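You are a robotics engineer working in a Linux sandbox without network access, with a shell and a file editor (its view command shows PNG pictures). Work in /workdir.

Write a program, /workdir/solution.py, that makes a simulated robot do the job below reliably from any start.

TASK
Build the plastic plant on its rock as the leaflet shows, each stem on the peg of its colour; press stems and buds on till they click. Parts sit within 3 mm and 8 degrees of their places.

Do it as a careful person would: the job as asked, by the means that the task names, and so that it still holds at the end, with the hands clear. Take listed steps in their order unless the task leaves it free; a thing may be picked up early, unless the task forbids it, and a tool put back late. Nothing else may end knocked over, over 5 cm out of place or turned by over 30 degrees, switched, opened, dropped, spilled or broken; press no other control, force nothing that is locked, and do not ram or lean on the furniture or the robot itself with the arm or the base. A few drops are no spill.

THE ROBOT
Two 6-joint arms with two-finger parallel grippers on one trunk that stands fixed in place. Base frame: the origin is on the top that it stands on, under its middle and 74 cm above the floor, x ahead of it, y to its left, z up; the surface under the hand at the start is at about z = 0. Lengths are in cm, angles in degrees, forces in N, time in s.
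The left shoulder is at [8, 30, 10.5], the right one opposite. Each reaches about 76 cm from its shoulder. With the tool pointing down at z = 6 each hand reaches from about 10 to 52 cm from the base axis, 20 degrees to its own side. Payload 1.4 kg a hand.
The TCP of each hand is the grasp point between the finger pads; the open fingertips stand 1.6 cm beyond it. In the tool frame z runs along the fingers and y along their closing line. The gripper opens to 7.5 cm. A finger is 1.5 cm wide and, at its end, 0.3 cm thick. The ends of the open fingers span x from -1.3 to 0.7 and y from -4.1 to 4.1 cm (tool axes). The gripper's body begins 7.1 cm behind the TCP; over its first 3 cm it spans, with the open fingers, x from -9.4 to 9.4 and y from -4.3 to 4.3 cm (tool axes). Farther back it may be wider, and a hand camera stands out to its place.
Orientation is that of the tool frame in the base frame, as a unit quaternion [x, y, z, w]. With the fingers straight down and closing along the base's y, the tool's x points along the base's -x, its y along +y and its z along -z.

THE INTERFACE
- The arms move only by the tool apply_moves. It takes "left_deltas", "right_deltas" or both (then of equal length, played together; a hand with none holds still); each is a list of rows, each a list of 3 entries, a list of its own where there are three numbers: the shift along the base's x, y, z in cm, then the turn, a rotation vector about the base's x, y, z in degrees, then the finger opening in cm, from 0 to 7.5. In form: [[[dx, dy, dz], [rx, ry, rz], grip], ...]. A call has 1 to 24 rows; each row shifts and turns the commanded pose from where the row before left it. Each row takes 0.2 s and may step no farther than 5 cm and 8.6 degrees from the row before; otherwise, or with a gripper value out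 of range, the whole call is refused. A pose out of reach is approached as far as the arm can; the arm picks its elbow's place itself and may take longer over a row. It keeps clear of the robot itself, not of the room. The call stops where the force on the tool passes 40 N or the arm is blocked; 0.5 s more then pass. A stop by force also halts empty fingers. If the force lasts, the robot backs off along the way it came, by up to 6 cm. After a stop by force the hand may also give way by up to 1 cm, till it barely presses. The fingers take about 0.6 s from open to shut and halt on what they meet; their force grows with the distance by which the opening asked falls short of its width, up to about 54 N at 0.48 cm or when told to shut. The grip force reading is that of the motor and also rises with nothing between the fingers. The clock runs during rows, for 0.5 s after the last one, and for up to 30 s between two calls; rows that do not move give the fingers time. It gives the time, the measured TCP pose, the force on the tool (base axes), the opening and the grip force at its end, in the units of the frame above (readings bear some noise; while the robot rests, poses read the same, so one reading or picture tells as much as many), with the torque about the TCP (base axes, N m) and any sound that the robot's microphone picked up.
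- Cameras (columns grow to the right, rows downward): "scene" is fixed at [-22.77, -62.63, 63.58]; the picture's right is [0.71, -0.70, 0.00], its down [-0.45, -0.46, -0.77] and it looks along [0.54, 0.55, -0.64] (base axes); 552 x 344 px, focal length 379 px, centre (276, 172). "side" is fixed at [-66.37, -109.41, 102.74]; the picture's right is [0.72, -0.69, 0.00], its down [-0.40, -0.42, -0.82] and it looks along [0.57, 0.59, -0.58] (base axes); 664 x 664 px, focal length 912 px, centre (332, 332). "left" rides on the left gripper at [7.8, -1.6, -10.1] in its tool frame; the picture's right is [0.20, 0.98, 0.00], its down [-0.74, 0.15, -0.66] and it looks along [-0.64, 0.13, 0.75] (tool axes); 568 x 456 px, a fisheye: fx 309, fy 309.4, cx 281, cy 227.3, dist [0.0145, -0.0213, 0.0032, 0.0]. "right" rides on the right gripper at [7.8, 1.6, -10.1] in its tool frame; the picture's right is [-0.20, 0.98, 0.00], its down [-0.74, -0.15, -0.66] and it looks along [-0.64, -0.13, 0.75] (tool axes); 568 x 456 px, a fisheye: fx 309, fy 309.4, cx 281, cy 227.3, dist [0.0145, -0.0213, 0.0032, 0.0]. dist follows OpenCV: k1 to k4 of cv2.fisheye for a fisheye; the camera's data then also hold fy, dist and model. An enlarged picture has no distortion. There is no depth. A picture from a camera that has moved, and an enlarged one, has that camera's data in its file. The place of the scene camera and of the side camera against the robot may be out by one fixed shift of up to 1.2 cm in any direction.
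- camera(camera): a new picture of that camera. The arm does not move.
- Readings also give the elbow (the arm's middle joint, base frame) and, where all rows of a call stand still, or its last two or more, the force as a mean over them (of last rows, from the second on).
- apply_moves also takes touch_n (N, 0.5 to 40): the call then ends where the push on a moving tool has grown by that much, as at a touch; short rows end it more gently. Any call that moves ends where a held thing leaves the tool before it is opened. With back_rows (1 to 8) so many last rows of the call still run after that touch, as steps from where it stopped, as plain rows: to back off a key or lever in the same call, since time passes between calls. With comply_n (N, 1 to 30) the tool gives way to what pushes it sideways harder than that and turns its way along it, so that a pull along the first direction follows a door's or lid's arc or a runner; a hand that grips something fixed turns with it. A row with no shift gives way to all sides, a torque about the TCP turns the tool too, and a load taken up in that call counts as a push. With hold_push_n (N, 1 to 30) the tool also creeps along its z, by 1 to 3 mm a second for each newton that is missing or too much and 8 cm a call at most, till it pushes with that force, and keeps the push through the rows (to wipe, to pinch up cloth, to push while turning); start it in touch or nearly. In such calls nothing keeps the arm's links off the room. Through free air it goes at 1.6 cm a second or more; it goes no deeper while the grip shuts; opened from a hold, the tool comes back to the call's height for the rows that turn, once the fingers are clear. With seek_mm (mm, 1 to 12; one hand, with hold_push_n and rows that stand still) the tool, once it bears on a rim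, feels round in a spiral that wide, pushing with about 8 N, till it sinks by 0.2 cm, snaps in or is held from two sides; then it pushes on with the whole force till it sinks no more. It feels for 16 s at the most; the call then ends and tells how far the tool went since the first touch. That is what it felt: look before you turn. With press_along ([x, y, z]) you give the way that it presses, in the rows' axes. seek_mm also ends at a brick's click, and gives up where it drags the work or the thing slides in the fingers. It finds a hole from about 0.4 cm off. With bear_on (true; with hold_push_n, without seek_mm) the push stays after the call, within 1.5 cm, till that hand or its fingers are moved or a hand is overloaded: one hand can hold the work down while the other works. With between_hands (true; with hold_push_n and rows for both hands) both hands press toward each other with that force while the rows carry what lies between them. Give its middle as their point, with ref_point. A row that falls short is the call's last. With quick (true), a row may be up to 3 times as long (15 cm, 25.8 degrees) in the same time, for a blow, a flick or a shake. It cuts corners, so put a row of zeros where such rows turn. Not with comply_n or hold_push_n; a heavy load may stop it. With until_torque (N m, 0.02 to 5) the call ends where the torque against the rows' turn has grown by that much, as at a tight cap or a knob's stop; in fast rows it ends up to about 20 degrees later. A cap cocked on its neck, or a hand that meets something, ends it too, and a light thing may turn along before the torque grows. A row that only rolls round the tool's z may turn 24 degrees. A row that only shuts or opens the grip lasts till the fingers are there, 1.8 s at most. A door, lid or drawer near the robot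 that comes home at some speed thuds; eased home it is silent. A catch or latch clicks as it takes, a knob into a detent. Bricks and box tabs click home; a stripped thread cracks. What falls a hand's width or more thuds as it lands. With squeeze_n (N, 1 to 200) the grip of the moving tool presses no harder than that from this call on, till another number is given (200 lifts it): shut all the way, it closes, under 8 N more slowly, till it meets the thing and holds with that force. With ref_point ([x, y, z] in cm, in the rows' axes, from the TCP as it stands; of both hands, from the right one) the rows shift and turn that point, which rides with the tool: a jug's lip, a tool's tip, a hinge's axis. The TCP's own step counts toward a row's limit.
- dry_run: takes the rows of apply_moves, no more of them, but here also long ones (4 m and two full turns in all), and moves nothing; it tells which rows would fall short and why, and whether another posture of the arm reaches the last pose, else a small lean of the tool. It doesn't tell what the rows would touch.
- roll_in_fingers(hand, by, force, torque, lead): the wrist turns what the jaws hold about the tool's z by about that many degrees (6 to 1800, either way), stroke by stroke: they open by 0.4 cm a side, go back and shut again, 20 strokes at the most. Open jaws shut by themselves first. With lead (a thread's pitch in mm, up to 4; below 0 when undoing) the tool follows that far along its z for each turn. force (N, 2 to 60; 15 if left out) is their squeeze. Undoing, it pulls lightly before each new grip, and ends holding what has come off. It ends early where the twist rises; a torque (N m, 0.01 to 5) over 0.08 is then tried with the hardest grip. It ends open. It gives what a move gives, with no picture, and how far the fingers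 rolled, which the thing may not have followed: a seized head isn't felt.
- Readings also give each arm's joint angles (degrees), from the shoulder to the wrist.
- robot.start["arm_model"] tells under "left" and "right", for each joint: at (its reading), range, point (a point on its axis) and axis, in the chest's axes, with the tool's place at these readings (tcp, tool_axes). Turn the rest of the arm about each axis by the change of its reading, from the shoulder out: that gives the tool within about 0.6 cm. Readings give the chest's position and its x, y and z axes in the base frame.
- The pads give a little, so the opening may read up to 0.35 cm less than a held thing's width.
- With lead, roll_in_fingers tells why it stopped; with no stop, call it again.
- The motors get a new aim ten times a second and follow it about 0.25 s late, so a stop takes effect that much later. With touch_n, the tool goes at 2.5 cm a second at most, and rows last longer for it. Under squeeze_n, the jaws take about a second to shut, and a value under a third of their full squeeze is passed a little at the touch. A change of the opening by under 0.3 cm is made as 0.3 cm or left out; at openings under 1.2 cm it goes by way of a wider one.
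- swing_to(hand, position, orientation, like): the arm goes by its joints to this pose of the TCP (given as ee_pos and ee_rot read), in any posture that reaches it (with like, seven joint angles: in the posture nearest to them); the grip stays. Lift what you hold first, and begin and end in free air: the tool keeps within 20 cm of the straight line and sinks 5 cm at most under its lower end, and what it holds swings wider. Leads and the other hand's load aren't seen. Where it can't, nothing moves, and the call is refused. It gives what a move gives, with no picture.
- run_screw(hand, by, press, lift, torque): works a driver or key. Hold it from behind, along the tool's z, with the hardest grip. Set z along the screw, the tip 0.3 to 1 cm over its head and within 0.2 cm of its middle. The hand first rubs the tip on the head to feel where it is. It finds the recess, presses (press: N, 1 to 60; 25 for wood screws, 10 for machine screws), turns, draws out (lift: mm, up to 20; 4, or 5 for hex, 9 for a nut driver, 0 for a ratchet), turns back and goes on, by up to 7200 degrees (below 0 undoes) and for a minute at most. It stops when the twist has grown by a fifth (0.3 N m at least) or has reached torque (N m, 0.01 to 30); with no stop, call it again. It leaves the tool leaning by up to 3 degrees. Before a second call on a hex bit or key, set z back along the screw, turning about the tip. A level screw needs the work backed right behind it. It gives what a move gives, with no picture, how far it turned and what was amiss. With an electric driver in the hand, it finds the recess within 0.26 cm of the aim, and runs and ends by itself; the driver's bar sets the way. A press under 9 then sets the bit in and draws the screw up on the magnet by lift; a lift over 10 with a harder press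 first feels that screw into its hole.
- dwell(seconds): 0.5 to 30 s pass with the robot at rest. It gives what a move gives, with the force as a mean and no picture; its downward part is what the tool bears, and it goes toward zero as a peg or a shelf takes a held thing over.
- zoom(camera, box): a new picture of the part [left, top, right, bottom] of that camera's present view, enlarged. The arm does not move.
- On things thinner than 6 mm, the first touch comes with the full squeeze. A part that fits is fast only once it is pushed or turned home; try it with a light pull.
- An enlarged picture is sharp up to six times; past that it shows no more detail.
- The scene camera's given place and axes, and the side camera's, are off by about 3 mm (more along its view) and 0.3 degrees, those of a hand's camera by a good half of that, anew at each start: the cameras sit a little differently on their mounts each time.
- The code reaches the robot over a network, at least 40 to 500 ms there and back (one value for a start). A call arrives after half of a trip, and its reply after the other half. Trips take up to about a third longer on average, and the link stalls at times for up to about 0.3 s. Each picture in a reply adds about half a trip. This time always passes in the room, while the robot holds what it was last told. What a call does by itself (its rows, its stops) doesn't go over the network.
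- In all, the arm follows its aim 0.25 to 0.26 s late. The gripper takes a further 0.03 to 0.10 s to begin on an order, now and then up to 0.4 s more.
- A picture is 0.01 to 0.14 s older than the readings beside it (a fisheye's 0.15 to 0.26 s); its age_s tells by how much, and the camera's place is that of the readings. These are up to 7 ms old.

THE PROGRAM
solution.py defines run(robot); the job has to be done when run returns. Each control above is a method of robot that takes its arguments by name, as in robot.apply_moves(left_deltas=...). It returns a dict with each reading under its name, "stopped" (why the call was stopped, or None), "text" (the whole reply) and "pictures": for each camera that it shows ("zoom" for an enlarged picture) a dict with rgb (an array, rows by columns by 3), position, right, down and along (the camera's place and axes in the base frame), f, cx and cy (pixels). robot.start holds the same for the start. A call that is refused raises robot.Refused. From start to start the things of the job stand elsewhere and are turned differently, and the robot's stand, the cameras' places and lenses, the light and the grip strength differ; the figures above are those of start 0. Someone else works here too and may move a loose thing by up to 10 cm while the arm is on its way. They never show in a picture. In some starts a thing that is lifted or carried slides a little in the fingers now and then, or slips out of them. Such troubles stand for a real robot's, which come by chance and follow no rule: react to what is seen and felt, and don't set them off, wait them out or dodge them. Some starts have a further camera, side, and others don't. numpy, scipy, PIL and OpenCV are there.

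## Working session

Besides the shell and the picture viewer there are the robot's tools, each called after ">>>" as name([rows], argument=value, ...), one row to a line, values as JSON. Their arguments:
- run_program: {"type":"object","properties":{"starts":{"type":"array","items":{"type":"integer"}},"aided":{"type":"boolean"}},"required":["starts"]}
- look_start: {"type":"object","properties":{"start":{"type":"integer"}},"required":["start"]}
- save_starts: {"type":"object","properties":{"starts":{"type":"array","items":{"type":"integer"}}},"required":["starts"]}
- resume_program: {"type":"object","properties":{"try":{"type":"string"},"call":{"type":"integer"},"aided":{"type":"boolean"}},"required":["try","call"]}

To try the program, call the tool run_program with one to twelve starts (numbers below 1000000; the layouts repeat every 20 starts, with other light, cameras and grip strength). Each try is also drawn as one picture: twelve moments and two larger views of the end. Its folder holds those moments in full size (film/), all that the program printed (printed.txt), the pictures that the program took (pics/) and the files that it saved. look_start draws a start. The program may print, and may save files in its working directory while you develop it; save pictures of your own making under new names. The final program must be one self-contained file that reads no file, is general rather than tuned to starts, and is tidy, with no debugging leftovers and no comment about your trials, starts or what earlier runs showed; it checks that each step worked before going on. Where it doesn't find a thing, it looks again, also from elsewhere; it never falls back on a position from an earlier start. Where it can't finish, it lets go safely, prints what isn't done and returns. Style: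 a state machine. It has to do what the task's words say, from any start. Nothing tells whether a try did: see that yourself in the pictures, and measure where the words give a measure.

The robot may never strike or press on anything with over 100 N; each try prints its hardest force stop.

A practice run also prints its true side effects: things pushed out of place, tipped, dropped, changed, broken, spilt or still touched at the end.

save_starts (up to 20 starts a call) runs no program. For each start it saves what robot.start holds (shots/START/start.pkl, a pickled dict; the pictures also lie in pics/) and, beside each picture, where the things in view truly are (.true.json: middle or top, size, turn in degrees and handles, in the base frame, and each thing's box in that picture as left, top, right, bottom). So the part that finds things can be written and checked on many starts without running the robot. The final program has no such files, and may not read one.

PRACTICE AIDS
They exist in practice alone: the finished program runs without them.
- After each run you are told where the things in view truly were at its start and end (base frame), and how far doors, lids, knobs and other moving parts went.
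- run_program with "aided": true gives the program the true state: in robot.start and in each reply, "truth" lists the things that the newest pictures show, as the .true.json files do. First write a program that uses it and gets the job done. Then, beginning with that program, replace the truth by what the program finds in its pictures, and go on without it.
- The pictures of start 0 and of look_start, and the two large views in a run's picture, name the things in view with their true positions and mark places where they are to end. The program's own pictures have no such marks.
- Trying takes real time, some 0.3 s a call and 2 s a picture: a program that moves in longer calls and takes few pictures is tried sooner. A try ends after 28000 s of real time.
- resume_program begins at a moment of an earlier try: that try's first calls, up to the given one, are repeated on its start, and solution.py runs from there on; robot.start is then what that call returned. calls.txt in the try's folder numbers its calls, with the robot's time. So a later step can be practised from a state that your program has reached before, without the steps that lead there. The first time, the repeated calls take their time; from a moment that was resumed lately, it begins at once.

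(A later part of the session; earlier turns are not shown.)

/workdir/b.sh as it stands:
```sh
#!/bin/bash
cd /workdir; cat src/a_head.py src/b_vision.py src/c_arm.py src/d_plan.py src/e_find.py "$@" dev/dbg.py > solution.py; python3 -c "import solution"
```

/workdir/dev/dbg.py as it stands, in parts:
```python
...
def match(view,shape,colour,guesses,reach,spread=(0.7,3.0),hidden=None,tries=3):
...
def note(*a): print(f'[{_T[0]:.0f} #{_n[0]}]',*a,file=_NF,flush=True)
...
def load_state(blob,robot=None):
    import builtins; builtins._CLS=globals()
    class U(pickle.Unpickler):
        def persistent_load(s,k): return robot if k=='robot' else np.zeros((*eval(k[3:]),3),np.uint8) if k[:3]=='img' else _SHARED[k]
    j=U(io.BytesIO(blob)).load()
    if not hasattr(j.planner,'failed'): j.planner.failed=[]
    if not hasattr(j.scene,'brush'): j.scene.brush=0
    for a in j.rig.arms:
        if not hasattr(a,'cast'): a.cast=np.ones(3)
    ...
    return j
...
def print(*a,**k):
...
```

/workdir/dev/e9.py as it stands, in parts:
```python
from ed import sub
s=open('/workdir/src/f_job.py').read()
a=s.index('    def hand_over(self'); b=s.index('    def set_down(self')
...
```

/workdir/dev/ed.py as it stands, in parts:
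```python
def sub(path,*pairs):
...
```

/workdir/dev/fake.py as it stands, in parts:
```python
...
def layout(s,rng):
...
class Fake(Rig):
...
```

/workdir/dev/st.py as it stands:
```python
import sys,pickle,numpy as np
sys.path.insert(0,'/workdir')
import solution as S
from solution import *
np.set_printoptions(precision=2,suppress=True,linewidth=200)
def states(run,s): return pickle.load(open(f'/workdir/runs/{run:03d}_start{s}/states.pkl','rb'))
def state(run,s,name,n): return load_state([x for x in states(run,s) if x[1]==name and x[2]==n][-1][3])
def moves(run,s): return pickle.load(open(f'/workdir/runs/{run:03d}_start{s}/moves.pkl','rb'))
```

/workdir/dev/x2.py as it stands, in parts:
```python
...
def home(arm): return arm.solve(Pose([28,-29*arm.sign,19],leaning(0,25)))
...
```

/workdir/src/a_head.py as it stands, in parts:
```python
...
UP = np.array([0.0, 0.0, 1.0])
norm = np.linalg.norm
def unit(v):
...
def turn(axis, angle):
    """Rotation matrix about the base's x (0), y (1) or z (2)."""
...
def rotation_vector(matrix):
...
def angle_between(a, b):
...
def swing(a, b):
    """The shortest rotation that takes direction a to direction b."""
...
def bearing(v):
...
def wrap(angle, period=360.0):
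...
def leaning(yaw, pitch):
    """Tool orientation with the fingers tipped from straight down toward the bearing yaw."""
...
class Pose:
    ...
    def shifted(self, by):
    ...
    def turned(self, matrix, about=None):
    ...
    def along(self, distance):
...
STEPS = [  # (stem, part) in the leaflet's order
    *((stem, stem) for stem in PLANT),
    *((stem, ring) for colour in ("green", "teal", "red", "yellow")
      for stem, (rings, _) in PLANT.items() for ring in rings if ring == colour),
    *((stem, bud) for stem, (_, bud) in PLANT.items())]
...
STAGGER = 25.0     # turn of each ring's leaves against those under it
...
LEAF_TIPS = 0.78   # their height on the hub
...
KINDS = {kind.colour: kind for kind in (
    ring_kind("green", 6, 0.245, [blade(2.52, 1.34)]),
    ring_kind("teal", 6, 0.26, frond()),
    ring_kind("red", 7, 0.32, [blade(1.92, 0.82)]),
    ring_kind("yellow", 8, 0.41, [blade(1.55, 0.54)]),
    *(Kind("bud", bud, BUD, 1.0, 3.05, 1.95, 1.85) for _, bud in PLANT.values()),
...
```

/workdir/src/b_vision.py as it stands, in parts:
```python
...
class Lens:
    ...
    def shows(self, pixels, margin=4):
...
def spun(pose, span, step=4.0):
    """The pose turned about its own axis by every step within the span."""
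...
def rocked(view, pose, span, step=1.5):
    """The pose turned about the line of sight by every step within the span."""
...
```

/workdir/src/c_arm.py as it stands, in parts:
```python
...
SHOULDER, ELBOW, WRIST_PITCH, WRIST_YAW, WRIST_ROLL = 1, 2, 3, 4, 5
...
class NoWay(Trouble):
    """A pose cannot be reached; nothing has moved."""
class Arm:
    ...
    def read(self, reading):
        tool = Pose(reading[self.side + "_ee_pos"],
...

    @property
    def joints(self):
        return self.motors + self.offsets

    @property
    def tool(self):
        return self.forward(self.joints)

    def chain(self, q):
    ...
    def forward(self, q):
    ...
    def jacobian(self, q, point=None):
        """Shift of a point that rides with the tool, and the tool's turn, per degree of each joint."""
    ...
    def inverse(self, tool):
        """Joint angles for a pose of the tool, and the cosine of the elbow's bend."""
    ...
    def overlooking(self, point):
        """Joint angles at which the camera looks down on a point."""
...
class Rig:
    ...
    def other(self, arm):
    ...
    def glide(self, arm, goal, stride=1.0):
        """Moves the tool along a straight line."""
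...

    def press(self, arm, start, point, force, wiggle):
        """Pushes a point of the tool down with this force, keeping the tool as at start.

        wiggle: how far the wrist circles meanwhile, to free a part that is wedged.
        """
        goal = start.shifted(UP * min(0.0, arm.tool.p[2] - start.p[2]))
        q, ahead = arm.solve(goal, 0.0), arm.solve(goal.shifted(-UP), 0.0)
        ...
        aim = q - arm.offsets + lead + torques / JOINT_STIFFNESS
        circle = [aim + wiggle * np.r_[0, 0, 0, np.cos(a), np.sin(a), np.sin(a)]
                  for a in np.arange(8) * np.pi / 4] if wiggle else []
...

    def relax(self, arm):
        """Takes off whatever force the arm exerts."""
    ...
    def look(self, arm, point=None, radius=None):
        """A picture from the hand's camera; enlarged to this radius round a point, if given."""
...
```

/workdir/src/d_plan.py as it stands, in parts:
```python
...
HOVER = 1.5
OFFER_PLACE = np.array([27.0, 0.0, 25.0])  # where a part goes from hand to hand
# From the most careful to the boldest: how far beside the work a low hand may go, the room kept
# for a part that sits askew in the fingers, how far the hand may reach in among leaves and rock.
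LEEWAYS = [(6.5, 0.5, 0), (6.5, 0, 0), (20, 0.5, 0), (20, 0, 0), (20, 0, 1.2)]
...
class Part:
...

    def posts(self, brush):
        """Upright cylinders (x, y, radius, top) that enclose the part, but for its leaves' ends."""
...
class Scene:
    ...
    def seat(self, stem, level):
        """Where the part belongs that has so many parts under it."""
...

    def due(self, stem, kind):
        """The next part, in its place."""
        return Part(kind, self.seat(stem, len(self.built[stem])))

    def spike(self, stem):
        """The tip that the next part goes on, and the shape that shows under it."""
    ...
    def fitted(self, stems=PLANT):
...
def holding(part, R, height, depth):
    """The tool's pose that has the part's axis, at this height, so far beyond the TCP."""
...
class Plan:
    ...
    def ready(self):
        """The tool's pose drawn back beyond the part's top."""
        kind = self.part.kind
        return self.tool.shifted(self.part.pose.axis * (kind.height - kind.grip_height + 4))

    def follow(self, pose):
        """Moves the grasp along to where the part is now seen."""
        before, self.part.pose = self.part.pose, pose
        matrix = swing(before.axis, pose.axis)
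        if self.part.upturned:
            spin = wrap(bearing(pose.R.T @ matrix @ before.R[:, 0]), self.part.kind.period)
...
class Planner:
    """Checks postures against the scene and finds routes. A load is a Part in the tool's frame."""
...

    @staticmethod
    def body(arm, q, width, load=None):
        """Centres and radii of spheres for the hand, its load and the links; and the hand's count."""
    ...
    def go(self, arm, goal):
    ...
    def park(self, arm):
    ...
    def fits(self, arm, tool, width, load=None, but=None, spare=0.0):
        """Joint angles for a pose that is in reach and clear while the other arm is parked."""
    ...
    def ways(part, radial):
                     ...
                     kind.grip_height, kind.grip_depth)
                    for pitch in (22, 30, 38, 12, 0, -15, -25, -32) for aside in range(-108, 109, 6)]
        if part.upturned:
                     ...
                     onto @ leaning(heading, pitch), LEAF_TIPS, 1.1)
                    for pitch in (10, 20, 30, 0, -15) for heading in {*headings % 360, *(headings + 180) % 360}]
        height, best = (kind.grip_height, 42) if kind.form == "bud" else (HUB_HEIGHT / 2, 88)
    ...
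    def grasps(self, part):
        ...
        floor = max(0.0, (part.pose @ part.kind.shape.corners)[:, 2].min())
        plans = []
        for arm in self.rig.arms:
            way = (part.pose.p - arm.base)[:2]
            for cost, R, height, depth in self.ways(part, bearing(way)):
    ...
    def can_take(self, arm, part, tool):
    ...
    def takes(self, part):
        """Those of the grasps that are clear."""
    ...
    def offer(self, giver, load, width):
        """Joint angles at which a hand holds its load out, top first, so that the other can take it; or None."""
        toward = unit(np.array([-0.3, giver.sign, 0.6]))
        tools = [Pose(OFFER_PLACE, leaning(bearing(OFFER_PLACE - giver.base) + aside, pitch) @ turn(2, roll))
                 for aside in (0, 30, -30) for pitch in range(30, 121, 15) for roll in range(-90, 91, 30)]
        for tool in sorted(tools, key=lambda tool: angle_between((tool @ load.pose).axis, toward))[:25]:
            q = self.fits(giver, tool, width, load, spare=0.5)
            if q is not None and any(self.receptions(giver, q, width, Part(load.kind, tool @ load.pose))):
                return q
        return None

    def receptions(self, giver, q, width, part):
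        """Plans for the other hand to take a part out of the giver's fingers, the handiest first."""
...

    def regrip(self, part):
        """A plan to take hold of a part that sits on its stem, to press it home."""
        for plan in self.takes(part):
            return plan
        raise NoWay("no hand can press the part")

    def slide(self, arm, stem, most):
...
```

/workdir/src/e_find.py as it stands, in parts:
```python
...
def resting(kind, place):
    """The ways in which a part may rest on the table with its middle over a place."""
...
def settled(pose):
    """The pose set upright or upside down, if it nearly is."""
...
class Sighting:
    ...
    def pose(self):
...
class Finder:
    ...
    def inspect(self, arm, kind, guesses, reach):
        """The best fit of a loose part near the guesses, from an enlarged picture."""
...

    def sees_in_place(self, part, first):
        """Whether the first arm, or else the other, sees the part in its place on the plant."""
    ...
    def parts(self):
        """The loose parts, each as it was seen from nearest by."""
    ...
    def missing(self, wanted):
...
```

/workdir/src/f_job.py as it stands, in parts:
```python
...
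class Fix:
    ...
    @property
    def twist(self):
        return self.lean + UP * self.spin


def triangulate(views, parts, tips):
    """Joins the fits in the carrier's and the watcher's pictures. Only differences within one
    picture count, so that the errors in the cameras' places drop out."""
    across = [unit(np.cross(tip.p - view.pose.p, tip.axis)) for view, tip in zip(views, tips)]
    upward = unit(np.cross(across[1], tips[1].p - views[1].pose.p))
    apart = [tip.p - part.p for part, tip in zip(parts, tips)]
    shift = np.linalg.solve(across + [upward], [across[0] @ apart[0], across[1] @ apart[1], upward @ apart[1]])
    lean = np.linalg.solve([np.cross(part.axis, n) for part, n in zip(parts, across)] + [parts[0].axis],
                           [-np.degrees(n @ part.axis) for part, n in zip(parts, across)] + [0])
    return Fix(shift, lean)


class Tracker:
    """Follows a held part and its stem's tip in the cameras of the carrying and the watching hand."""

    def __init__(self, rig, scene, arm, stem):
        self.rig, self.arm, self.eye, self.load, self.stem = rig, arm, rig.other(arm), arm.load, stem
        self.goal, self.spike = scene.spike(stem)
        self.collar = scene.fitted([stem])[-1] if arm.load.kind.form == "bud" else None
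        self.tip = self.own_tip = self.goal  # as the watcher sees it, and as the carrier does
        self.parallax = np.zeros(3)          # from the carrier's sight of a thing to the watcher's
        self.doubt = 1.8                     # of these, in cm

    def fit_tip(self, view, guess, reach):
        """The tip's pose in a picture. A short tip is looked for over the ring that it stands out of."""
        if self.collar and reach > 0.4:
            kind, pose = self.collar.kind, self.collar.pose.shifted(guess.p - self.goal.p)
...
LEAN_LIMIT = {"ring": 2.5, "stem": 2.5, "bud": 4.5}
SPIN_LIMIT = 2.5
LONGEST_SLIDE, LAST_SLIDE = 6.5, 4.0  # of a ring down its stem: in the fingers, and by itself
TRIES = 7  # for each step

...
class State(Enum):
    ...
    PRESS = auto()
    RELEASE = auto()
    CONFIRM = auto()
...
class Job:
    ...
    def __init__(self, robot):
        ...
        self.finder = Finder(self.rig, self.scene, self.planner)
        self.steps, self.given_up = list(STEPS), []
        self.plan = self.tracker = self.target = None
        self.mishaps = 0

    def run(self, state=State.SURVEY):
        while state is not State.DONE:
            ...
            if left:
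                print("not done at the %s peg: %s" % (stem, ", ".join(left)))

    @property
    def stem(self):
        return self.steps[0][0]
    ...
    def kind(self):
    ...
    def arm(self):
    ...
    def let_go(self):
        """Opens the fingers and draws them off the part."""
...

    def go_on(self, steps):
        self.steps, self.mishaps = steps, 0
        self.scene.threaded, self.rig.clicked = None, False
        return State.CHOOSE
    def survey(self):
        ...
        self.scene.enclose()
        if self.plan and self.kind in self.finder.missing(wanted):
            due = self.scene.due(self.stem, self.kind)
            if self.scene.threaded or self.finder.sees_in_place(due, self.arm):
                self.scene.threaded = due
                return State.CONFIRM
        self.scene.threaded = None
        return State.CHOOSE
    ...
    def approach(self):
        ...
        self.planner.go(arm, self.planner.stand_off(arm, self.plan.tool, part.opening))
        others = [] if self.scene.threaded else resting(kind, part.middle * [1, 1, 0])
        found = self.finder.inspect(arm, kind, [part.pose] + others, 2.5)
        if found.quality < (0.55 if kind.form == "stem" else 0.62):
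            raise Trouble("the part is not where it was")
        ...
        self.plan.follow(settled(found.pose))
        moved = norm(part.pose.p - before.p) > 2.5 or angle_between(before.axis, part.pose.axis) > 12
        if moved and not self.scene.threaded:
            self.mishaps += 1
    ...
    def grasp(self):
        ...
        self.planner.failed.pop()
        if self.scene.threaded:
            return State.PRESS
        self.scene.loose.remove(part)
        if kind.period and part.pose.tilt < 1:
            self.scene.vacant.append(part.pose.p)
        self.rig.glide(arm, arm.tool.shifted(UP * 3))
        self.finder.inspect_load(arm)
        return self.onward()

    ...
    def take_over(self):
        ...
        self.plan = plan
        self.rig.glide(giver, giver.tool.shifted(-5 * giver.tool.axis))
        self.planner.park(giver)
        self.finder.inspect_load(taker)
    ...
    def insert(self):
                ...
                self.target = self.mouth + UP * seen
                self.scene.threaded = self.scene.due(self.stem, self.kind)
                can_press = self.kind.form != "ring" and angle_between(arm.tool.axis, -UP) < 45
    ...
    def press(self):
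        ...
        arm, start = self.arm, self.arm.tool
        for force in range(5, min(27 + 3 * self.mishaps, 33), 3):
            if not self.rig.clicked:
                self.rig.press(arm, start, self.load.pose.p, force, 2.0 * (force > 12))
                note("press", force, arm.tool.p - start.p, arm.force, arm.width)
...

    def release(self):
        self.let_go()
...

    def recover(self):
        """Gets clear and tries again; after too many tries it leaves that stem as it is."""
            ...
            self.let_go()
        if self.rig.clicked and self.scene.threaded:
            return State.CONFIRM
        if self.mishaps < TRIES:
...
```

View /workdir/tmp/m.png

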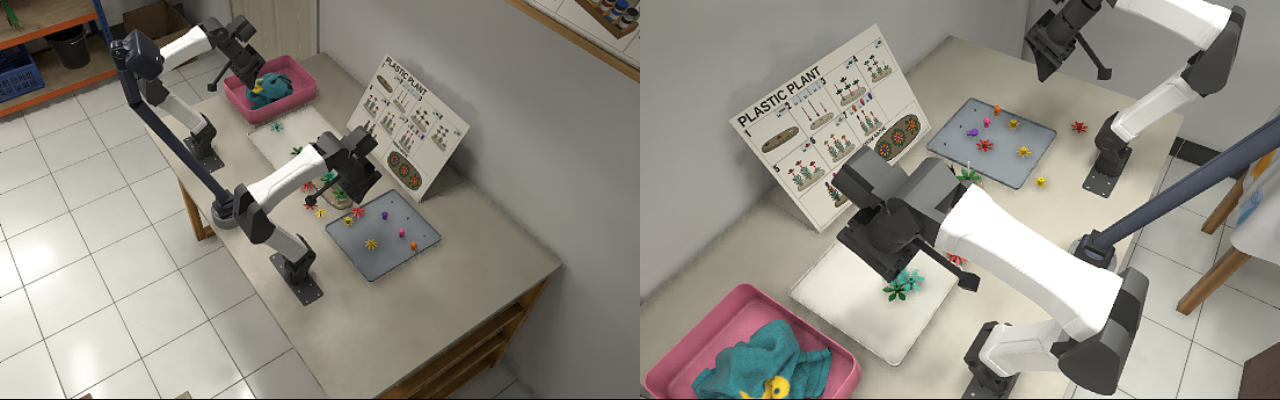

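```bash
cd /workdir; cat > dev/resume.txt <<'E'
027_start1 607
j.steps=[('white','red'),('white','yellow'),('black','red'),('black','yellow'),('brown','red'),('brown','yellow')]; j.plan=None; state=State.SURVEY
E
./b.sh src/f_job.py
```

```text
(no output)
```

>>> resume_program(try="027_start1", call=607)

```text
start 1: the program ran to its end; ended at 1696 s after 287 calls; force stops 0; side effects: none; picture: runs/030_start1/film.png
truly, at the start (base frame, cm): cast rock base middle [33.3, -7.7, 1.4], turned -90.0 degrees; broad green leaf ring middle [45.4, 9.0, 1.3], turned 90.0 degrees; feathery teal leaf ring middle [45.4, 16.9, 1.3], turned 113.0 degrees; feathery teal leaf ring middle [36.4, 17.0, 1.3], turned 136.0 degrees; red leaf ring middle [33.8, -32.4, 1.3], turned 159.0 degrees; small yellow leaf ring middle [33.9, -40.4, 1.3], turned -178.0 degrees; broad green leaf ring middle [36.4, 24.9, 1.3], turned 101.0 degrees; broad green leaf ring middle [36.4, 9.1, 1.3], turned 124.0 degrees; feathery teal leaf ring middle [27.4, 24.9, 1.3], turned 147.0 degrees; feathery teal leaf ring middle [27.4, 17.0, 1.3], turned 170.0 degrees; red leaf ring middle [21.2, -50.6, 0.9], turned -130.0 degrees; small yellow leaf ring middle [34.0, -24.4, 1.3], turned -144.0 degrees; broad green leaf ring middle [27.4, 9.1, 1.3], turned 112.0 degrees; red leaf ring middle [26.8, -24.3, 1.3], turned 135.0 degrees; small yellow leaf ring middle [26.9, -32.4, 1.3], turned 158.0 degrees; black plant stem middle [46.1, -40.5, 6.3], turned -90.0 degrees
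truly, at the end (base frame, cm): cast rock base middle [33.3, -7.7, 1.4], turned -90.0 degrees; broad green leaf ring middle [33.2, 10.6, 1.3], turned 100.0 degrees; feathery teal leaf ring middle [37.3, 7.6, 1.4], turned 88.0 degrees; feathery teal leaf ring middle [33.3, -0.7, 6.3], turned 116.0 degrees; red leaf ring middle [33.4, -0.8, 8.1], turned -65.0 degrees; small yellow leaf ring middle [33.3, -0.6, 9.9], turned -177.0 degrees; broad green leaf ring middle [33.3, -0.7, 4.5], turned 39.0 degrees; broad green leaf ring middle [33.2, -7.7, 4.5], turned 150.0 degrees; feathery teal leaf ring middle [33.3, -7.7, 6.3], turned 69.0 degrees; feathery teal leaf ring middle [33.3, 25.8, 1.3], turned -170.0 degrees; red leaf ring middle [26.9, -3.6, 0.9], turned 39.0 degrees; small yellow leaf ring middle [24.5, -15.5, 0.9], turned -55.0 degrees; broad green leaf ring middle [33.2, -14.7, 4.5], turned 147.0 degrees; red leaf ring middle [33.4, -14.7, 6.3], turned -13.0 degrees; small yellow leaf ring middle [33.2, -14.7, 8.1], turned 141.0 degrees; black plant stem middle [33.3, -0.7, 7.7], turned -23.0 degrees
align: the part sits askew in the fingers
take_over: the other hand cannot get at the part
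take_over: the other hand cannot get at the part
take_over: there is no clear way for the right arm
choose: no hand can take the part
not done at the brown peg: red ring, yellow ring
real time 615 cpu 23
```

```bash
cd /workdir; grep -v "align \|call\|INSERT\|SLIDE\|RELEASE\|CONFIRM" runs/030_start1/log.txt | cut -c1-210 | head -75
```

```text
[0 #168] SURVEY
[1168 #180] CHOOSE
[1168 #180] APPROACH white red right [ 24.79 -11.24   0.4 ] pitch 22 
[1178 #181] GRASP
[1190 #182] load 0.99 [-0.13  0.21 -0.03] turn 0 1.23
[1190 #182] CARRY
[1211 #183] ALIGN
[1226 #188] insert 0.6 0.63 [1.2 0.4 1.2]
[1242 #189] check 0.97 [-0.13  0.34 -0.41] spin 0
[1242 #189] CHOOSE
[1242 #189] APPROACH white yellow right [ 30.64 -23.46   0.41] pitch 22 
[1248 #190] GRASP
[1259 #191] load 0.97 [ 0.17  0.12 -0.11] turn 2 1.19
[1259 #191] CARRY
[1274 #192] ALIGN
[1283 #196] !! align: the part sits askew in the fingers
[1283 #196] RECOVER
[1297 #197] load 0.99 [-0.01 -0.01 -0.01] turn 1 1.15
[1297 #197] CARRY
[1311 #198] ALIGN
[1319 #203] insert 0.6 0.66 [0.3 0.5 0.8]
[1334 #204] check 0.97 [-0.18  0.38 -0.61] spin 0
[1334 #204] CHOOSE
[1334 #204] APPROACH black red right [ 35.02 -22.61   2.2 ] pitch -20 
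[1344 #205] GRASP
[1356 #206] load 0.85 [ 0.14  0.26 -0.04] turn 2 4.55
[1356 #206] HOLD_OUT
[1372 #207] load 0.72 [ 0.04  0.05 -0.01] turn 0 4.55
[1372 #207] TAKE_OVER
[1372 #207] !! take_over: the other hand cannot get at the part
[1372 #207] RECOVER
[1388 #208] load 0.71 [ 0.03 -0.01 -0.01] turn 0 4.55
[1388 #208] HOLD_OUT
[1402 #209] load 0.71 [-0.02 -0.02  0.01] turn 0 4.55
[1402 #209] TAKE_OVER
[1402 #209] !! take_over: the other hand cannot get at the part
[1402 #209] RECOVER
[1419 #210] load 0.71 [ 0.01 -0.   -0.  ] turn 0 4.55
[1419 #210] HOLD_OUT
[1433 #211] load 0.72 [-0.01 -0.    0.  ] turn 0 4.55
[1433 #211] TAKE_OVER
[1448 #212] offer 0.96 [-0.58  0.47  1.01] tilt 92 2.085398119391418 [ 25.19 -33.63 167.55 -64.99  55.66  54.65]
[1458 #213] taker 1.23 [-1.2   1.17  0.61] 4.55 [-0.57 -0.09  0.46] [ 0.07  0.07 -0.12]
[1475 #214] load 0.99 [ 0.11 -0.24  0.02] turn 1 1.23
[1475 #214] CARRY
[1498 #215] ALIGN
[1511 #220] insert 0.6 0.63 [ 0.7 -0.6 -0.1]
[1514 #220] slid 4.1 [-0.8  1.8 -1.7]
[1529 #221] check 0.98 [0.27 0.07 1.68] spin 1
[1529 #221] CHOOSE
[1529 #221] APPROACH black yellow right [ 30.46 -34.18   2.21] pitch -10 
[1541 #222] GRASP
[1552 #223] load 0.92 [ 0.14  0.11 -0.02] turn 1 3.81
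[1552 #223] HOLD_OUT
[1567 #224] load 0.80 [0.03 0.04 0.05] turn 1 3.81
[1567 #224] TAKE_OVER
[1578 #225] offer 0.88 [-0.22  0.43  0.06] tilt 84 1.2771067402345246 [ 17.94 -31.05 137.8    6.86  40.72  92.45]
[1587 #226] taker 1.15 [ 0.44  0.91 -0.03] 3.81 [-0.19 -0.1   0.16] [-0.17  0.18 -0.01]
[1593 #226] !! take_over: there is no clear way for the right arm
[1593 #226] RECOVER
[1620 #227] load 0.99 [ 0.06  0.05 -0.36] turn 3 1.15
[1620 #227] CARRY
[1637 #228] ALIGN
[1644 #233] insert 0.6 0.79 [ 0.4 -0.6  1.2]
[1646 #233] slid 2.3 [-1.6  1.1 -2.4]
[1662 #234] check 0.96 [0.19 0.17 1.71] spin -1
[1662 #234] CHOOSE
[1662 #234] !! choose: no hand can take the part
[1662 #234] RECOVER
[1662 #234] SURVEY
[1666 #237] CHOOSE
[1666 #237] !! choose: no hand can take the part
[1666 #237] RECOVER
[1666 #237] SURVEY
[1671 #240] CHOOSE
```

```bash
cd /workdir; python3 dev/m3.py 4 400 30:1:205,206,212,213,222,223,225,226
```

```text
(no output)
```

View /workdir/tmp/m.png

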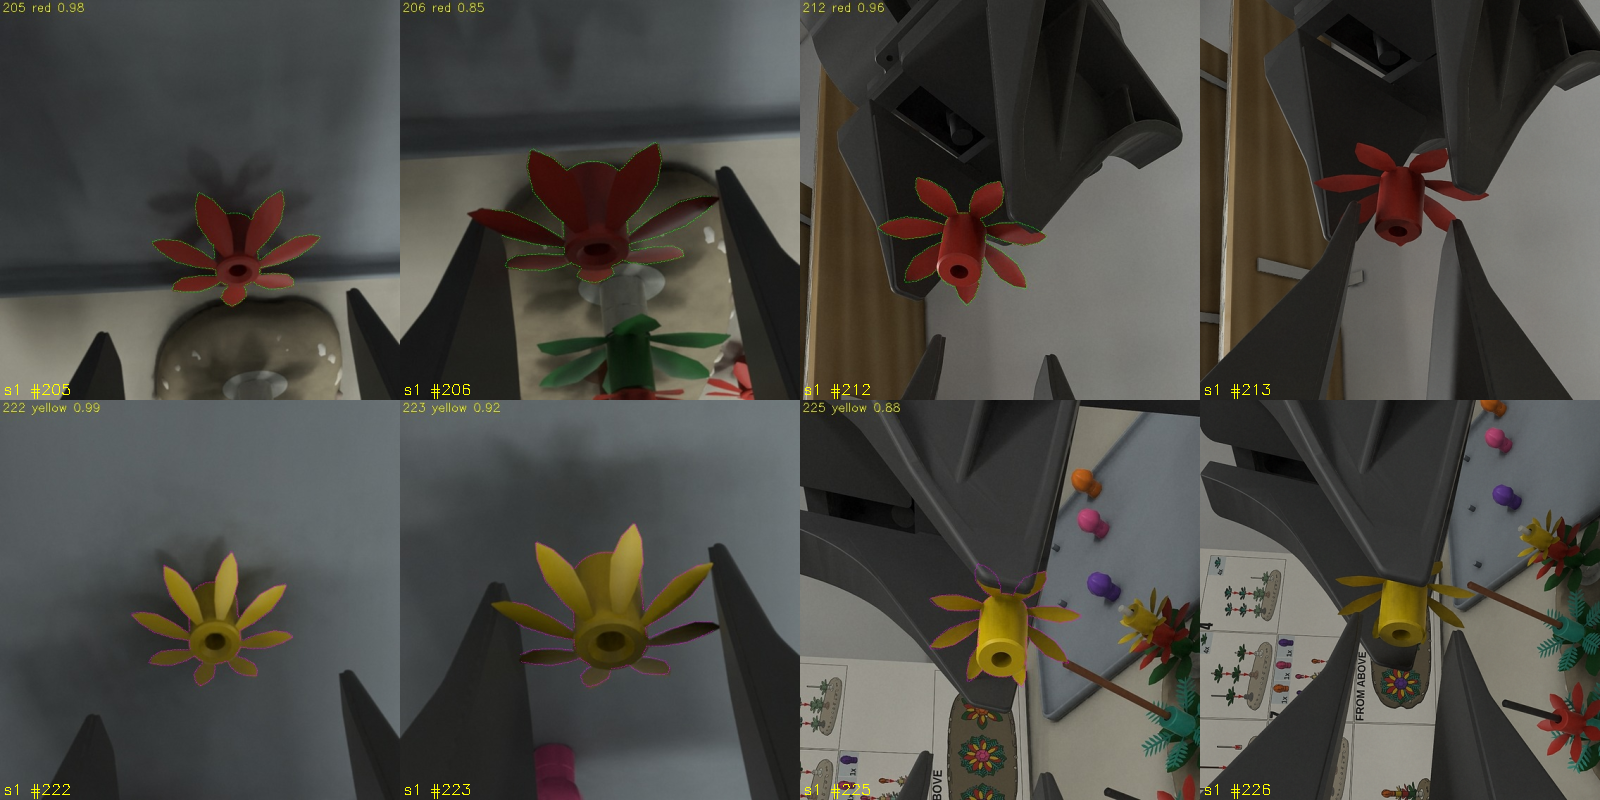

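```bash
cd /workdir/dev; cat > g9.py <<'E'
from fake import *
class R: start=pickle.load(open(f'/workdir/shots/8/start.pkl','rb'))
rng=np.random.default_rng(0); rig=Fake(R); rig.legs=[]; sc=layout(8,rng); P=Planner(rig,sc)
for st,c in STEPS: sc.built[st].append(KINDS[c])
sc.loose=[]
for a in rig.arms: P.park(a)
g=rig.arms[1]; loads=[]
for c in('green','yellow'):
  for p in(-28,0,20,44):
    part=Part(KINDS[c],Pose([30,-30,2],turn(0,180))); loads.append((part,holding(part,leaning(0,p),LEAF_TIPS,1.1)))
for c in('white','brown'):
  for p in(58,88,115,-65,-88,-115):
    part=Part(KINDS[c],Pose([30,-30,.7],turn(1,90))); loads.append((part,holding(part,swing(UP,part.pose.axis)@leaning(180*(p<0),p),.9,1.2)))
for place in eval(sys.argv[1]):
  place=np.array(place,float); o=[]
  for part,tool0 in loads:
    load=Part(part.kind,tool0.inverse()@part.pose); toward=unit(np.array([-0.3,g.sign,float(sys.argv[2])]))
    tools=[Pose(place,leaning(bearing(place-g.base)+aside,pitch)@turn(2,roll)) for aside in (0,30,-30) for pitch in range(30,121,15) for roll in range(-90,91,30)]
    n=[]
    for tool in sorted(tools,key=lambda t:angle_between((t@load.pose).axis,toward))[:25]:
        q=P.fits(g,tool,part.grip_width,load,spare=.5)
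        if q is not None: n.append(len(P.receptions(g,q,part.grip_width,Part(load.kind,tool@load.pose))))
    o.append(f'{max(n,default=0)}/{sum(k>=8 for k in n)}')
  print(place,*o,flush=True)
E
(python3 g9.py "[(27,0,25),(33,0,27),(33,-6,27),(38,-6,28),(30,-10,27)]" 0.6 > ../tmp/a.txt &); python3 g9.py "[(27,0,25),(33,0,27),(33,-6,27),(38,-6,28),(30,-10,27)]" 1.2; sleep 3; cat ../tmp/a.txt
```

```text
[27.  0. 25.] 33/12 24/8 24/8 25/4 8/3 9/4 10/2 6/0 0/0 0/0 8/1 0/0 9/6 22/2 0/0 29/12 32/10 4/0 7/0 10/2
[33.  0. 27.] 32/12 23/10 17/9 28/7 8/2 10/5 8/1 5/0 0/0 0/0 8/2 0/0 27/6 22/5 0/0 25/10 31/10 8/2 15/6 19/5
[33. -6. 27.] 34/12 25/10 18/10 23/7 8/1 10/4 8/1 3/0 0/0 0/0 9/2 0/0 27/7 24/7 0/0 26/13 33/11 7/0 23/7 21/5
[38. -6. 28.] 31/10 18/11 27/8 33/6 8/1 9/4 8/2 8/1 0/0 0/0 9/1 0/0 27/11 29/8 0/0 22/9 34/9 8/4 29/11 34/8
[ 30. -10.  27.] 33/12 26/8 20/7 25/4 8/3 9/4 9/2 4/0 0/0 0/0 8/3 0/0 27/7 23/5 0/0 28/11 33/10 8/1 18/6 18/4
[27.  0. 25.] 33/17 24/11 24/9 25/4 8/4 9/4 10/2 6/0 0/0 0/0 8/2 0/0 9/6 22/2 0/0 29/14 32/14 4/0 7/0 10/2
[33.  0. 27.] 32/17 23/13 17/9 28/7 8/2 10/7 8/1 5/0 0/0 0/0 8/2 0/0 27/6 22/5 0/0 25/12 32/16 8/2 15/6 19/5
[33. -6. 27.] 34/16 25/13 18/10 23/7 8/1 10/5 8/1 3/0 0/0 0/0 9/4 0/0 27/7 24/7 0/0 26/15 35/17 7/0 23/7 21/5
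[38. -6. 28.] 31/14 18/14 27/8 33/6 8/1 9/5 8/2 8/1 0/0 0/0 9/1 0/0 27/11 29/8 0/0 30/11 34/15 8/4 29/11 34/8
```

```bash
cd /workdir/dev; cat > e10.py <<'E'
from ed import sub
sub('src/d_plan.py',
('''OFFER_PLACE = np.array([27.0, 0.0, 25.0])  # where a part goes from hand to hand
''',''),
('''        toward = unit(np.array([-0.3, giver.sign, 0.6]))
        tools = [Pose(OFFER_PLACE, leaning(bearing(OFFER_PLACE - giver.base) + aside, pitch) @ turn(2, roll))
                 for aside in (0, 30, -30) for pitch in range(30, 121, 15) for roll in range(-90, 91, 30)]
        for tool in sorted(tools, key=lambda tool: angle_between((tool @ load.pose).axis, toward))[:25]:
            q = self.fits(giver, tool, width, load, spare=0.5)
            if q is not None and any(self.receptions(giver, q, width, Part(load.kind, tool @ load.pose))):
                return q
        return None
''','''        place, toward = np.array([36.0, -5.0 * giver.sign, 28.0]), np.array([-0.3, giver.sign, 1.0])
        tools = [Pose(place, leaning(bearing(place - giver.base) + aside, pitch) @ turn(2, roll))
                 for aside in (0, 30, -30) for pitch in range(30, 121, 15) for roll in range(-90, 91, 30)]
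        best, most = None, 2
        for tool in sorted(tools, key=lambda tool: angle_between((tool @ load.pose).axis, toward))[:25]:
            q = self.fits(giver, tool, width, load, spare=0.5)
            count = 0 if q is None else len(self.receptions(giver, q, width, Part(load.kind, tool @ load.pose)))
            if count > most:
                best, most = q, count
        return best
'''),
('''        plans = []
        for pitch, heading in product((22, 30), range(0, 360, 12)):
            plan = Plan(taker, part, holding(part, onto @ leaning(heading, pitch), kind.grip_height, kind.grip_depth))''','''        height = kind.grip_height if kind.period else max(kind.grip_height, 5.6)
        plans = []
        for pitch, heading in product((22, 30), range(0, 360, 12)):
            plan = Plan(taker, part, holding(part, onto @ leaning(heading, pitch), height, kind.grip_depth))'''),
('''        kind = self.part.kind
        return self.tool.shifted(self.part.pose.axis * (kind.height - kind.grip_height + 4))''','''        pose = self.part.pose
        return self.tool.shifted(pose.axis * (5 + pose.axis @ (pose.along(self.part.kind.height) - self.tool.p)))'''),
('for pitch in (10, 20, 30, 0, -15) for heading','for pitch in (10, 20, 30, 38, 44, 0, -15, -28) for heading'))
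sub('src/f_job.py',
('''        self.rig.glide(giver, giver.tool.shifted(-5 * giver.tool.axis))
        self.planner.park(giver)''','''        for arm in (giver, taker):
            self.rig.glide(arm, arm.tool.shifted(-4 * arm.tool.axis))
        self.planner.park(giver)'''))
E
python3 e10.py; cd ..; ./b.sh src/f_job.py; cd dev; python3 - <<'E'
from st import *
import time
j=state(30,1,'choose',237); P=j.planner
for part in j.scene.loose:
    t=time.time()
    try: j.rig.permits=lambda a,p:True; pl=P.plan([part],'brown'); print(part.kind.colour,part.pose.p,part.pose.tilt,pl.arm.side,pl.passed,angle_between(pl.tool.axis,-UP),j.scene.brush,time.time()-t)
    except NoWay as e: print(part.kind.colour,part.pose.p,e)
E
(python3 np4.py 8 > ../tmp/np4.txt &) ; time python3 np3.py 8; sleep 30; cat ../tmp/np4.txt
```

```text
red [27.51 -4.07  2.2 ] 179.9999999999427 right True 37.99999999999864 0 0.40039849281311035
yellow [ 25.52 -16.     2.2 ] 179.9999999999427 right True 19.999999999986354 0 0.26824331283569336
8 white 8 r88H r88H r100H !Vr88HB r88H l88H r88H l88H NO(41,-25,-16) l88H
8 black 8 r88H l88H r130H r88H r88H r100H l88H r88H r88H !Vr115HB
8 brown 8 l100H !Vl88HB l100H NO(25,-19,8) l88H !Vl78HB NO(23,-14,-127) l85H l88H l78H
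8 green 0 8 l22 l22 r30 l38 l22 r30 l22 !Vl38B
8 green 1 4 r20H l10H r10H l10H l20H l20H NO(40,-8) NO(41,21)
8 teal 0 1 r22 l22 l22 l22 l38 l22 l30 l22
8 teal 1 4 NO(38,10) NO(40,-3) r10H l10H r10H l30H l30H !Vr30HB
8 red 0 12 !Vr38B l22 l22 l22 !Vl15*B l22 l22 l22
8 red 1 3 l10H r30H NO(46,0) l10H l10H r10H l10H r10H
8 yellow 0 3 l38 l38 l38 l15* r22 l22 r22 r22
8 yellow 1 2 r20H NO(47,-3) l10H l10H l10H r38H r20H l10H
real	0m25.326s
user	0m25.011s
sys	0m0.060s
```

```bash
cd /workdir/dev; cat > g10.py <<'E'
from st import *
import glob
for d in sorted(glob.glob('/workdir/runs/028*')):
    S_=pickle.load(open(d+'/states.pkl','rb')); o=[]
    for i,(c,name,n,blob) in enumerate(S_):
        if name=='press':
            j=load_state(blob)
            if j.kind.form!='bud': continue
            k=load_state(S_[i+1][3]); r=rotation_vector(k.arm.tool.R@j.arm.tool.R.T); o.append(f'{j.stem[:2]} {S_[i+1][0]-c}c {r.round(1)}')
    print(d[-2:],*o)
for m in moves(28,25):
    if m['n']==345 and m['side']=='right':
        a=load_state(S_[0][3]).rig.arms[1]; t=a.forward(m['m']); print(m['m'],m['aim']-m['m'],t.p,'%.1f'%bearing(t.R[:,1]),m['width'])
E
python3 g10.py
```

```text
21 wh 4c [ 0.  -0.1 -0. ] bl 4c [0.1 0.1 0. ] br 4c [-0.1  0.2  0.1]
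22 bl 12c [-1.  -1.2 -0.8] bl 2c [ 0.1 -0.   0.2] br 4c [ 0.2 -0.1 -0. ]
23 wh 4c [ 0.1 -0.1  0.1] bl 5c [-0.1  0.  -0.2] br 5c [-0.1 -0.2 -0.1]
25 wh 12c [ 0.5 -1.   0.9] bl 4c [-0.1 -0.  -0.1]
26 wh 5c [ 0.1 -0.1  0. ] bl 4c [-0.  0. -0.] br 4c [ 0.2 -0.3  0. ]
27 wh 5c [ 0.1 -0.1 -0.1] bl 5c [ 0.  -0.   0.1] br 6c [ 0.4 -0.   0.7]
28 wh 4c [ 0.  -0.1 -0. ] br 5c [0.1 0.  0. ]
29 wh 5c [-0.  0. -0.] bl 10c [ 0.6 -0.3  0.9] bl 2c [ 0.1 -0.   0.1] br 4c [ 0. -0. -0.]
[26.88  5.61 98.51 64.88 92.24 23.32] [-0.07  0.99  1.46 -0.2   0.23 -0.  ] [ 32.66 -15.27  12.19] 93.6 1.81
[26.85  5.74 98.43 64.99 92.29 23.29] [-0.04  1.48  2.42 -0.49  0.39 -0.01] [ 32.67 -15.3   12.16] 93.5 1.81
[26.9   5.58 98.64 64.79 92.24 23.23] [-0.09  2.24  2.83 -0.24  0.64  0.01] [ 32.64 -15.27  12.15] 93.7 1.81
[26.83  5.43 98.96 64.5  92.23 22.7 ] [-0.02  3.    3.09  0.15  0.86  0.5 ] [ 32.64 -15.35  12.08] 94.1 1.81
[26.89  5.32 99.23 64.27 92.38 22.62] [-0.07  3.71  3.54  0.35  0.91  0.54] [ 32.63 -15.38  12.01] 94.2 1.81
[26.79  5.27 99.43 64.12 92.36 22.52] [0.02 4.38 4.05 0.46 1.13 0.6 ] [ 32.63 -15.44  11.95] 94.2 1.81
[26.8   5.47 99.7  64.02 92.31 22.44] [0.01 4.79 4.47 0.56 1.38 0.65] [ 32.56 -15.46  11.73] 94.3 1.81
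[ 26.89   5.56 100.21  63.58  92.39  22.63] [-0.07  5.34  5.01  0.62  1.5   0.42] [ 32.52 -15.44  11.46] 94.2 1.81
[ 26.89   5.52 100.29  63.39  92.33  22.53] [-0.08  6.04  6.08  0.32  1.77  0.49] [ 32.55 -15.41  11.45] 94.3 1.81
[ 26.9    5.58 100.3   63.36  92.43  22.52] [-0.08  6.57  6.64  0.46  1.87  0.45] [ 32.57 -15.43  11.41] 94.3 1.81
[26.88  4.71 99.87 63.33 92.03 22.52] [0.01 0.87 0.42 0.03 0.4  0.  ] [ 32.68 -15.25  12.04] 94.4 1.81
[ 26.88   4.52 100.03  63.22  91.97  22.52] [ 0.01  0.2  -0.16  0.11  0.06  0.  ] [ 32.65 -15.25  12.07] 94.5 1.81
[ 26.88   4.52 100.03  63.22  91.97  22.52] [ 0.01  0.2  -0.16  0.11  0.06  0.  ] [ 32.65 -15.25  12.07] 94.5 3.15
[26.83  4.89 92.   71.33 91.88 22.49] [ 0.05 -0.01 -0.33 -0.12  0.1   0.03] [ 32.47 -15.34  15.41] 94.4 3.15
[ 27.25 -21.24  97.9   84.91  89.62   2.28] [ 0.13  0.08 -0.37  0.09  0.15 -0.1 ] [ 22.16 -21.36  22.4 ] 115.2 3.15
```

```bash
cd /workdir/dev; cat > e11.py <<'E'
from ed import sub
s=open('/workdir/src/e_find.py').read()
a=s.index('    def sees_in_place('); b=s.index('    @staticmethod\n    def sighting')
s=s[:a]+'''    def inspect_threaded(self, arm, part, span):
        """The pose of a part on its stem, spun by no more than about half the span; or None."""
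        kind = part.kind
        view = self.look(arm, part.pose.along(1.0), max(kind.radius, 2.0) + 1.5)
        guesses = spun(part.pose, span) if kind.period else rocked(view, part.pose, 6)
        found = match(view, kind.shape, kind.colour, guesses, 1.5, tries=5)
        note("check %.2f" % found.quality, found.pose.p - part.pose.p, "spin %.0f" % part.spin_to(found.pose))
        return settled(found.pose) if found.quality > 0.44 and abs(part.spin_to(found.pose)) < span / 2 + 4 else None

    def overlook(self, part, first):
        """The pose of a part on its stem as the first arm, or else the other, sees it; or None."""
        twin = any(below.kind is part.kind and norm(below.pose.p - part.pose.p) < 2 for below in self.scene.fitted())
        for arm in (first, self.rig.other(first)):
            try:
                self.planner.park(self.rig.other(arm))
                self.planner.go(arm, arm.overlooking(part.pose.p))
            except NoWay:
                continue
            pose = self.inspect_threaded(arm, part, STAGGER + 3 if twin else part.kind.period)
            if pose:
                return pose
        return None

'''+s[b:]
open('/workdir/src/e_find.py','w').write(s)
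s=open('/workdir/src/f_job.py').read()
a=s.index('    def release(self'); b=s.index('    def recover(self')
s=s[:a]+'''    def twist(self):
        """Turns a ring on its stem till its leaves stand as the leaflet shows."""
        arm, due = self.arm, self.due
        spin = self.scene.threaded.spin_to(due.pose)
        self.rig.glide(arm, arm.tool.turned(turn(2, spin), self.mouth).shifted(UP * 0.2))
        self.rig.relax(arm)
        note("twist", spin, arm.force)
        self.scene.threaded = due
        return State.RELEASE

    def release(self):
        self.let_go()
        return State.CONFIRM if self.seen_on_stem() or self.rig.clicked else State.SURVEY

    def confirm(self):
        """Counts the part as fitted, or takes it again to turn it or to press it home."""
        spin = self.scene.threaded.spin_to(self.due.pose)
        if not (abs(spin) < SPIN_TOLERANCE if self.kind.period else self.rig.clicked):
            self.regrips += 1
            note("!! no click" if not spin else "!! spun %.0f" % spin)
            plan = self.planner.regrip(self.scene.threaded, spin) if self.regrips < REGRIPS else None
            if plan:
                self.plan, self.mishaps = plan, 0
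                return State.APPROACH
            self.flaws.append("the %s %s at the %s peg %s" % (
                self.kind.colour, self.kind.form, self.stem, "is turned wrongly" if spin else "has not clicked"))
        self.scene.built[self.stem].append(self.kind)
        return self.go_on(self.steps[1:])

'''+s[b:]
open('/workdir/src/f_job.py','w').write(s)
sub('src/f_job.py',
('    RELEASE = auto()','    TWIST = auto()\n    RELEASE = auto()'),
('''SPIN_LIMIT = 2.5
''','''SPIN_LIMIT, SPIN_TOLERANCE = 2.5, 4.0  # of a ring's leaves: over its stem, and in its place
'''),
('''TRIES = 7  # for each step''','''TRIES, REGRIPS = 7, 5  # for each step'''),
('''self.steps, self.given_up = list(STEPS), []''','''self.steps, self.given_up, self.flaws = list(STEPS), [], []'''),
('''        self.mishaps = 0

    def run''','''        self.mishaps = self.regrips = 0

    def run'''),
('''", ".join(left)))
''','''", ".join(left)))
        for flaw in self.flaws:
            print("not done:", flaw)
'''),
('''    @property
    def arm(self):''','''    @property
    def due(self):
        """This step's part, in its place."""
        return Part(self.kind, self.scene.seat(self.stem, len(self.scene.built[self.stem])))

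    @property
    def arm(self):'''),
('''        self.steps, self.mishaps = steps, 0
''','''        self.steps, self.mishaps, self.regrips = steps, 0, 0
'''),
('''    def go_on(self''','''    def seen_on_stem(self):
        """Looks whether this step's part is on its stem, and notes how it is turned."""
        due = self.due
        pose = self.finder.overlook(due, self.arm)
        if pose:
            self.scene.threaded = Part(self.kind, due.pose.turned(turn(2, due.spin_to(pose))))
        return pose is not None

    def go_on(self'''),
('''        if self.plan and self.kind in self.finder.missing(wanted):
            due = self.scene.due(self.stem, self.kind)
            if self.scene.threaded or self.finder.sees_in_place(due, self.arm):
                self.scene.threaded = due
                return State.CONFIRM
''','''        if self.plan and self.kind in self.finder.missing(wanted) and (self.seen_on_stem() or self.scene.threaded):
            return State.CONFIRM
'''),
('''        others = [] if self.scene.threaded else resting(kind, part.middle * [1, 1, 0])
        found = self.finder.inspect(arm, kind, [part.pose] + others, 2.5)
''','''        if self.scene.threaded:
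            pose = self.finder.inspect_threaded(arm, part, 8)
            if pose is None:
                return State.CONFIRM
            self.plan.follow(pose)
            return State.GRASP
        found = self.finder.inspect(arm, kind, [part.pose] + resting(kind, part.middle * [1, 1, 0]), 2.5)
'''),
('''        moved = norm(part.pose.p - before.p) > 2.5 or angle_between(before.axis, part.pose.axis) > 12
        if moved and not self.scene.threaded:''','''        if norm(part.pose.p - before.p) > 2.5 or angle_between(before.axis, part.pose.axis) > 12:'''),
('''        if self.scene.threaded:
            return State.PRESS
''','''        if self.scene.threaded:
            return State.TWIST if kind.period else State.PRESS
'''),
('''self.scene.threaded = self.scene.due(self.stem, self.kind)''','''self.scene.threaded = self.due'''),
('''range(5, min(27 + 3 * self.mishaps, 33), 3):''','''range(5, min(21 + 6 * self.regrips, 33), 3):'''),
('''force, 2.0 * (force > 12))''','''force, 2.0 * (force > 12), self.kind.form == "stem")'''),
('''        if self.rig.clicked and self.scene.threaded:
            return State.CONFIRM''','''        if self.scene.threaded and (self.rig.clicked or self.seen_on_stem()):
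            return State.CONFIRM'''))
sub('src/c_arm.py',
('def press(self, arm, start, point, force, wiggle):','def press(self, arm, start, point, force, wiggle, twist):'),
('''        wiggle: how far the wrist circles meanwhile, to free a part that is wedged.
''','''        wiggle: how far the wrist circles meanwhile, to free a part that is wedged.
        twist: whether that may turn the part to and fro.
'''),
('''        circle = [aim + wiggle * np.r_[0, 0, 0, np.cos(a), np.sin(a), np.sin(a)]''','''        spins = arm.jacobian(q)[5]
        roll = 1.0 if twist else -spins[WRIST_YAW] / spins[WRIST_ROLL]
        circle = [aim + wiggle * np.r_[0, 0, 0, np.cos(a), np.sin(a), roll * np.sin(a)]'''))
sub('src/d_plan.py',
('''    def due(self, stem, kind):
        """The next part, in its place."""
        return Part(kind, self.seat(stem, len(self.built[stem])))

''',''),
('''    def posts(self, brush):''','''    def spin_to(self, pose):
        """The least turn about the upright that sets its leaves as in this pose; 0 for round parts."""
        period = self.kind.period
        return wrap(bearing(pose.R[:, 0]) - bearing(self.pose.R[:, 0]), period) if period else 0.0

    def posts(self, brush):'''),
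('''        matrix = swing(before.axis, pose.axis)
        if self.part.upturned:''','''        matrix = swing(before.axis, pose.axis)
        if self.part.upturned:'''),
('''    def regrip(self, part):
        """A plan to take hold of a part that sits on its stem, to press it home."""
        for plan in self.takes(part):
            return plan
        raise NoWay("no hand can press the part")
''','''    def regrip(self, part, spin):
        """A plan to take hold of a part that sits on its stem and to turn it by so much; or None."""
        self.scene.verge, self.spare, self.scene.brush = LEEWAYS[0]
        return next((plan for plan in self.takes(part)
                     if self.can_take(plan.arm, part, plan.tool.turned(turn(2, spin), part.pose.p))), None)
'''),
('for pitch in (22, 30, 38, 12, 0, -15, -25, -32) for aside','for pitch in (22, 30, 38, 12, 0, -15, -25, -32) + (50, 58) * bool(kind.period and pose.p[2] > 3)\n                    for aside'))
sub('dev/dbg.py',("    if not hasattr(j.scene,'brush')","    if not hasattr(j,'regrips'): j.regrips=0; j.flaws=[]\n    if not hasattr(j.scene,'brush')"))
E
python3 e11.py; cd ..; ./b.sh src/f_job.py; cd dev; cat > g11.py <<'E'
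from fake import *
for s in (0,6,8):
  class R: start=pickle.load(open(f'/workdir/shots/{s%20}/start.pkl','rb'))
  rng=np.random.default_rng(s); rig=Fake(R); rig.legs=[]; sc=layout(s,rng); P=Planner(rig,sc); o=[]
  for a in rig.arms: P.park(a)
  for stem,c in STEPS:
    ps=[p for p in sc.loose if p.kind.colour==c]
    if ps: sc.loose.remove(ps[0])
    sc.threaded=Part(KINDS[c],sc.seat(stem,len(sc.built[stem]))); t=time.time()
    pl=P.regrip(sc.threaded,12*bool(KINDS[c].period)); o.append(f"{c[:2]}>{stem[:2]}:"+(f"{pl.arm.side[0]}{angle_between(pl.tool.axis,-UP):.0f}" if pl else 'NO'))
    sc.built[stem].append(KINDS[c])
  print(s,*o)
E
python3 g11.py
```

```text
0 wh>wh:r22 bl>bl:r22 br>br:r22 gr>wh:r22 gr>bl:l58 gr>br:NO gr>br:r58 te>bl:l58 te>bl:l22 te>br:r58 te>br:r22 re>wh:r22 re>bl:l22 re>br:r22 ye>wh:r22 ye>bl:r22 ye>br:r22 or>wh:r22 pu>bl:r22 pi>br:r22
6 wh>wh:l22 bl>bl:l22 br>br:l22 gr>wh:l22 gr>bl:l58 gr>br:NO gr>br:l58 te>bl:l58 te>bl:l22 te>br:l58 te>br:l22 re>wh:l22 re>bl:l22 re>br:l22 ye>wh:l22 ye>bl:l22 ye>br:l22 or>wh:l22 pu>bl:l22 pi>br:l22
8 wh>wh:r22 bl>bl:l22 br>br:l22 gr>wh:r22 gr>bl:l58 gr>br:NO gr>br:l58 te>bl:l58 te>bl:l22 te>br:r58 te>br:l22 re>wh:r22 re>bl:l22 re>br:l22 ye>wh:r22 ye>bl:l22 ye>br:l22 or>wh:r22 pu>bl:l22 pi>br:l22
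```

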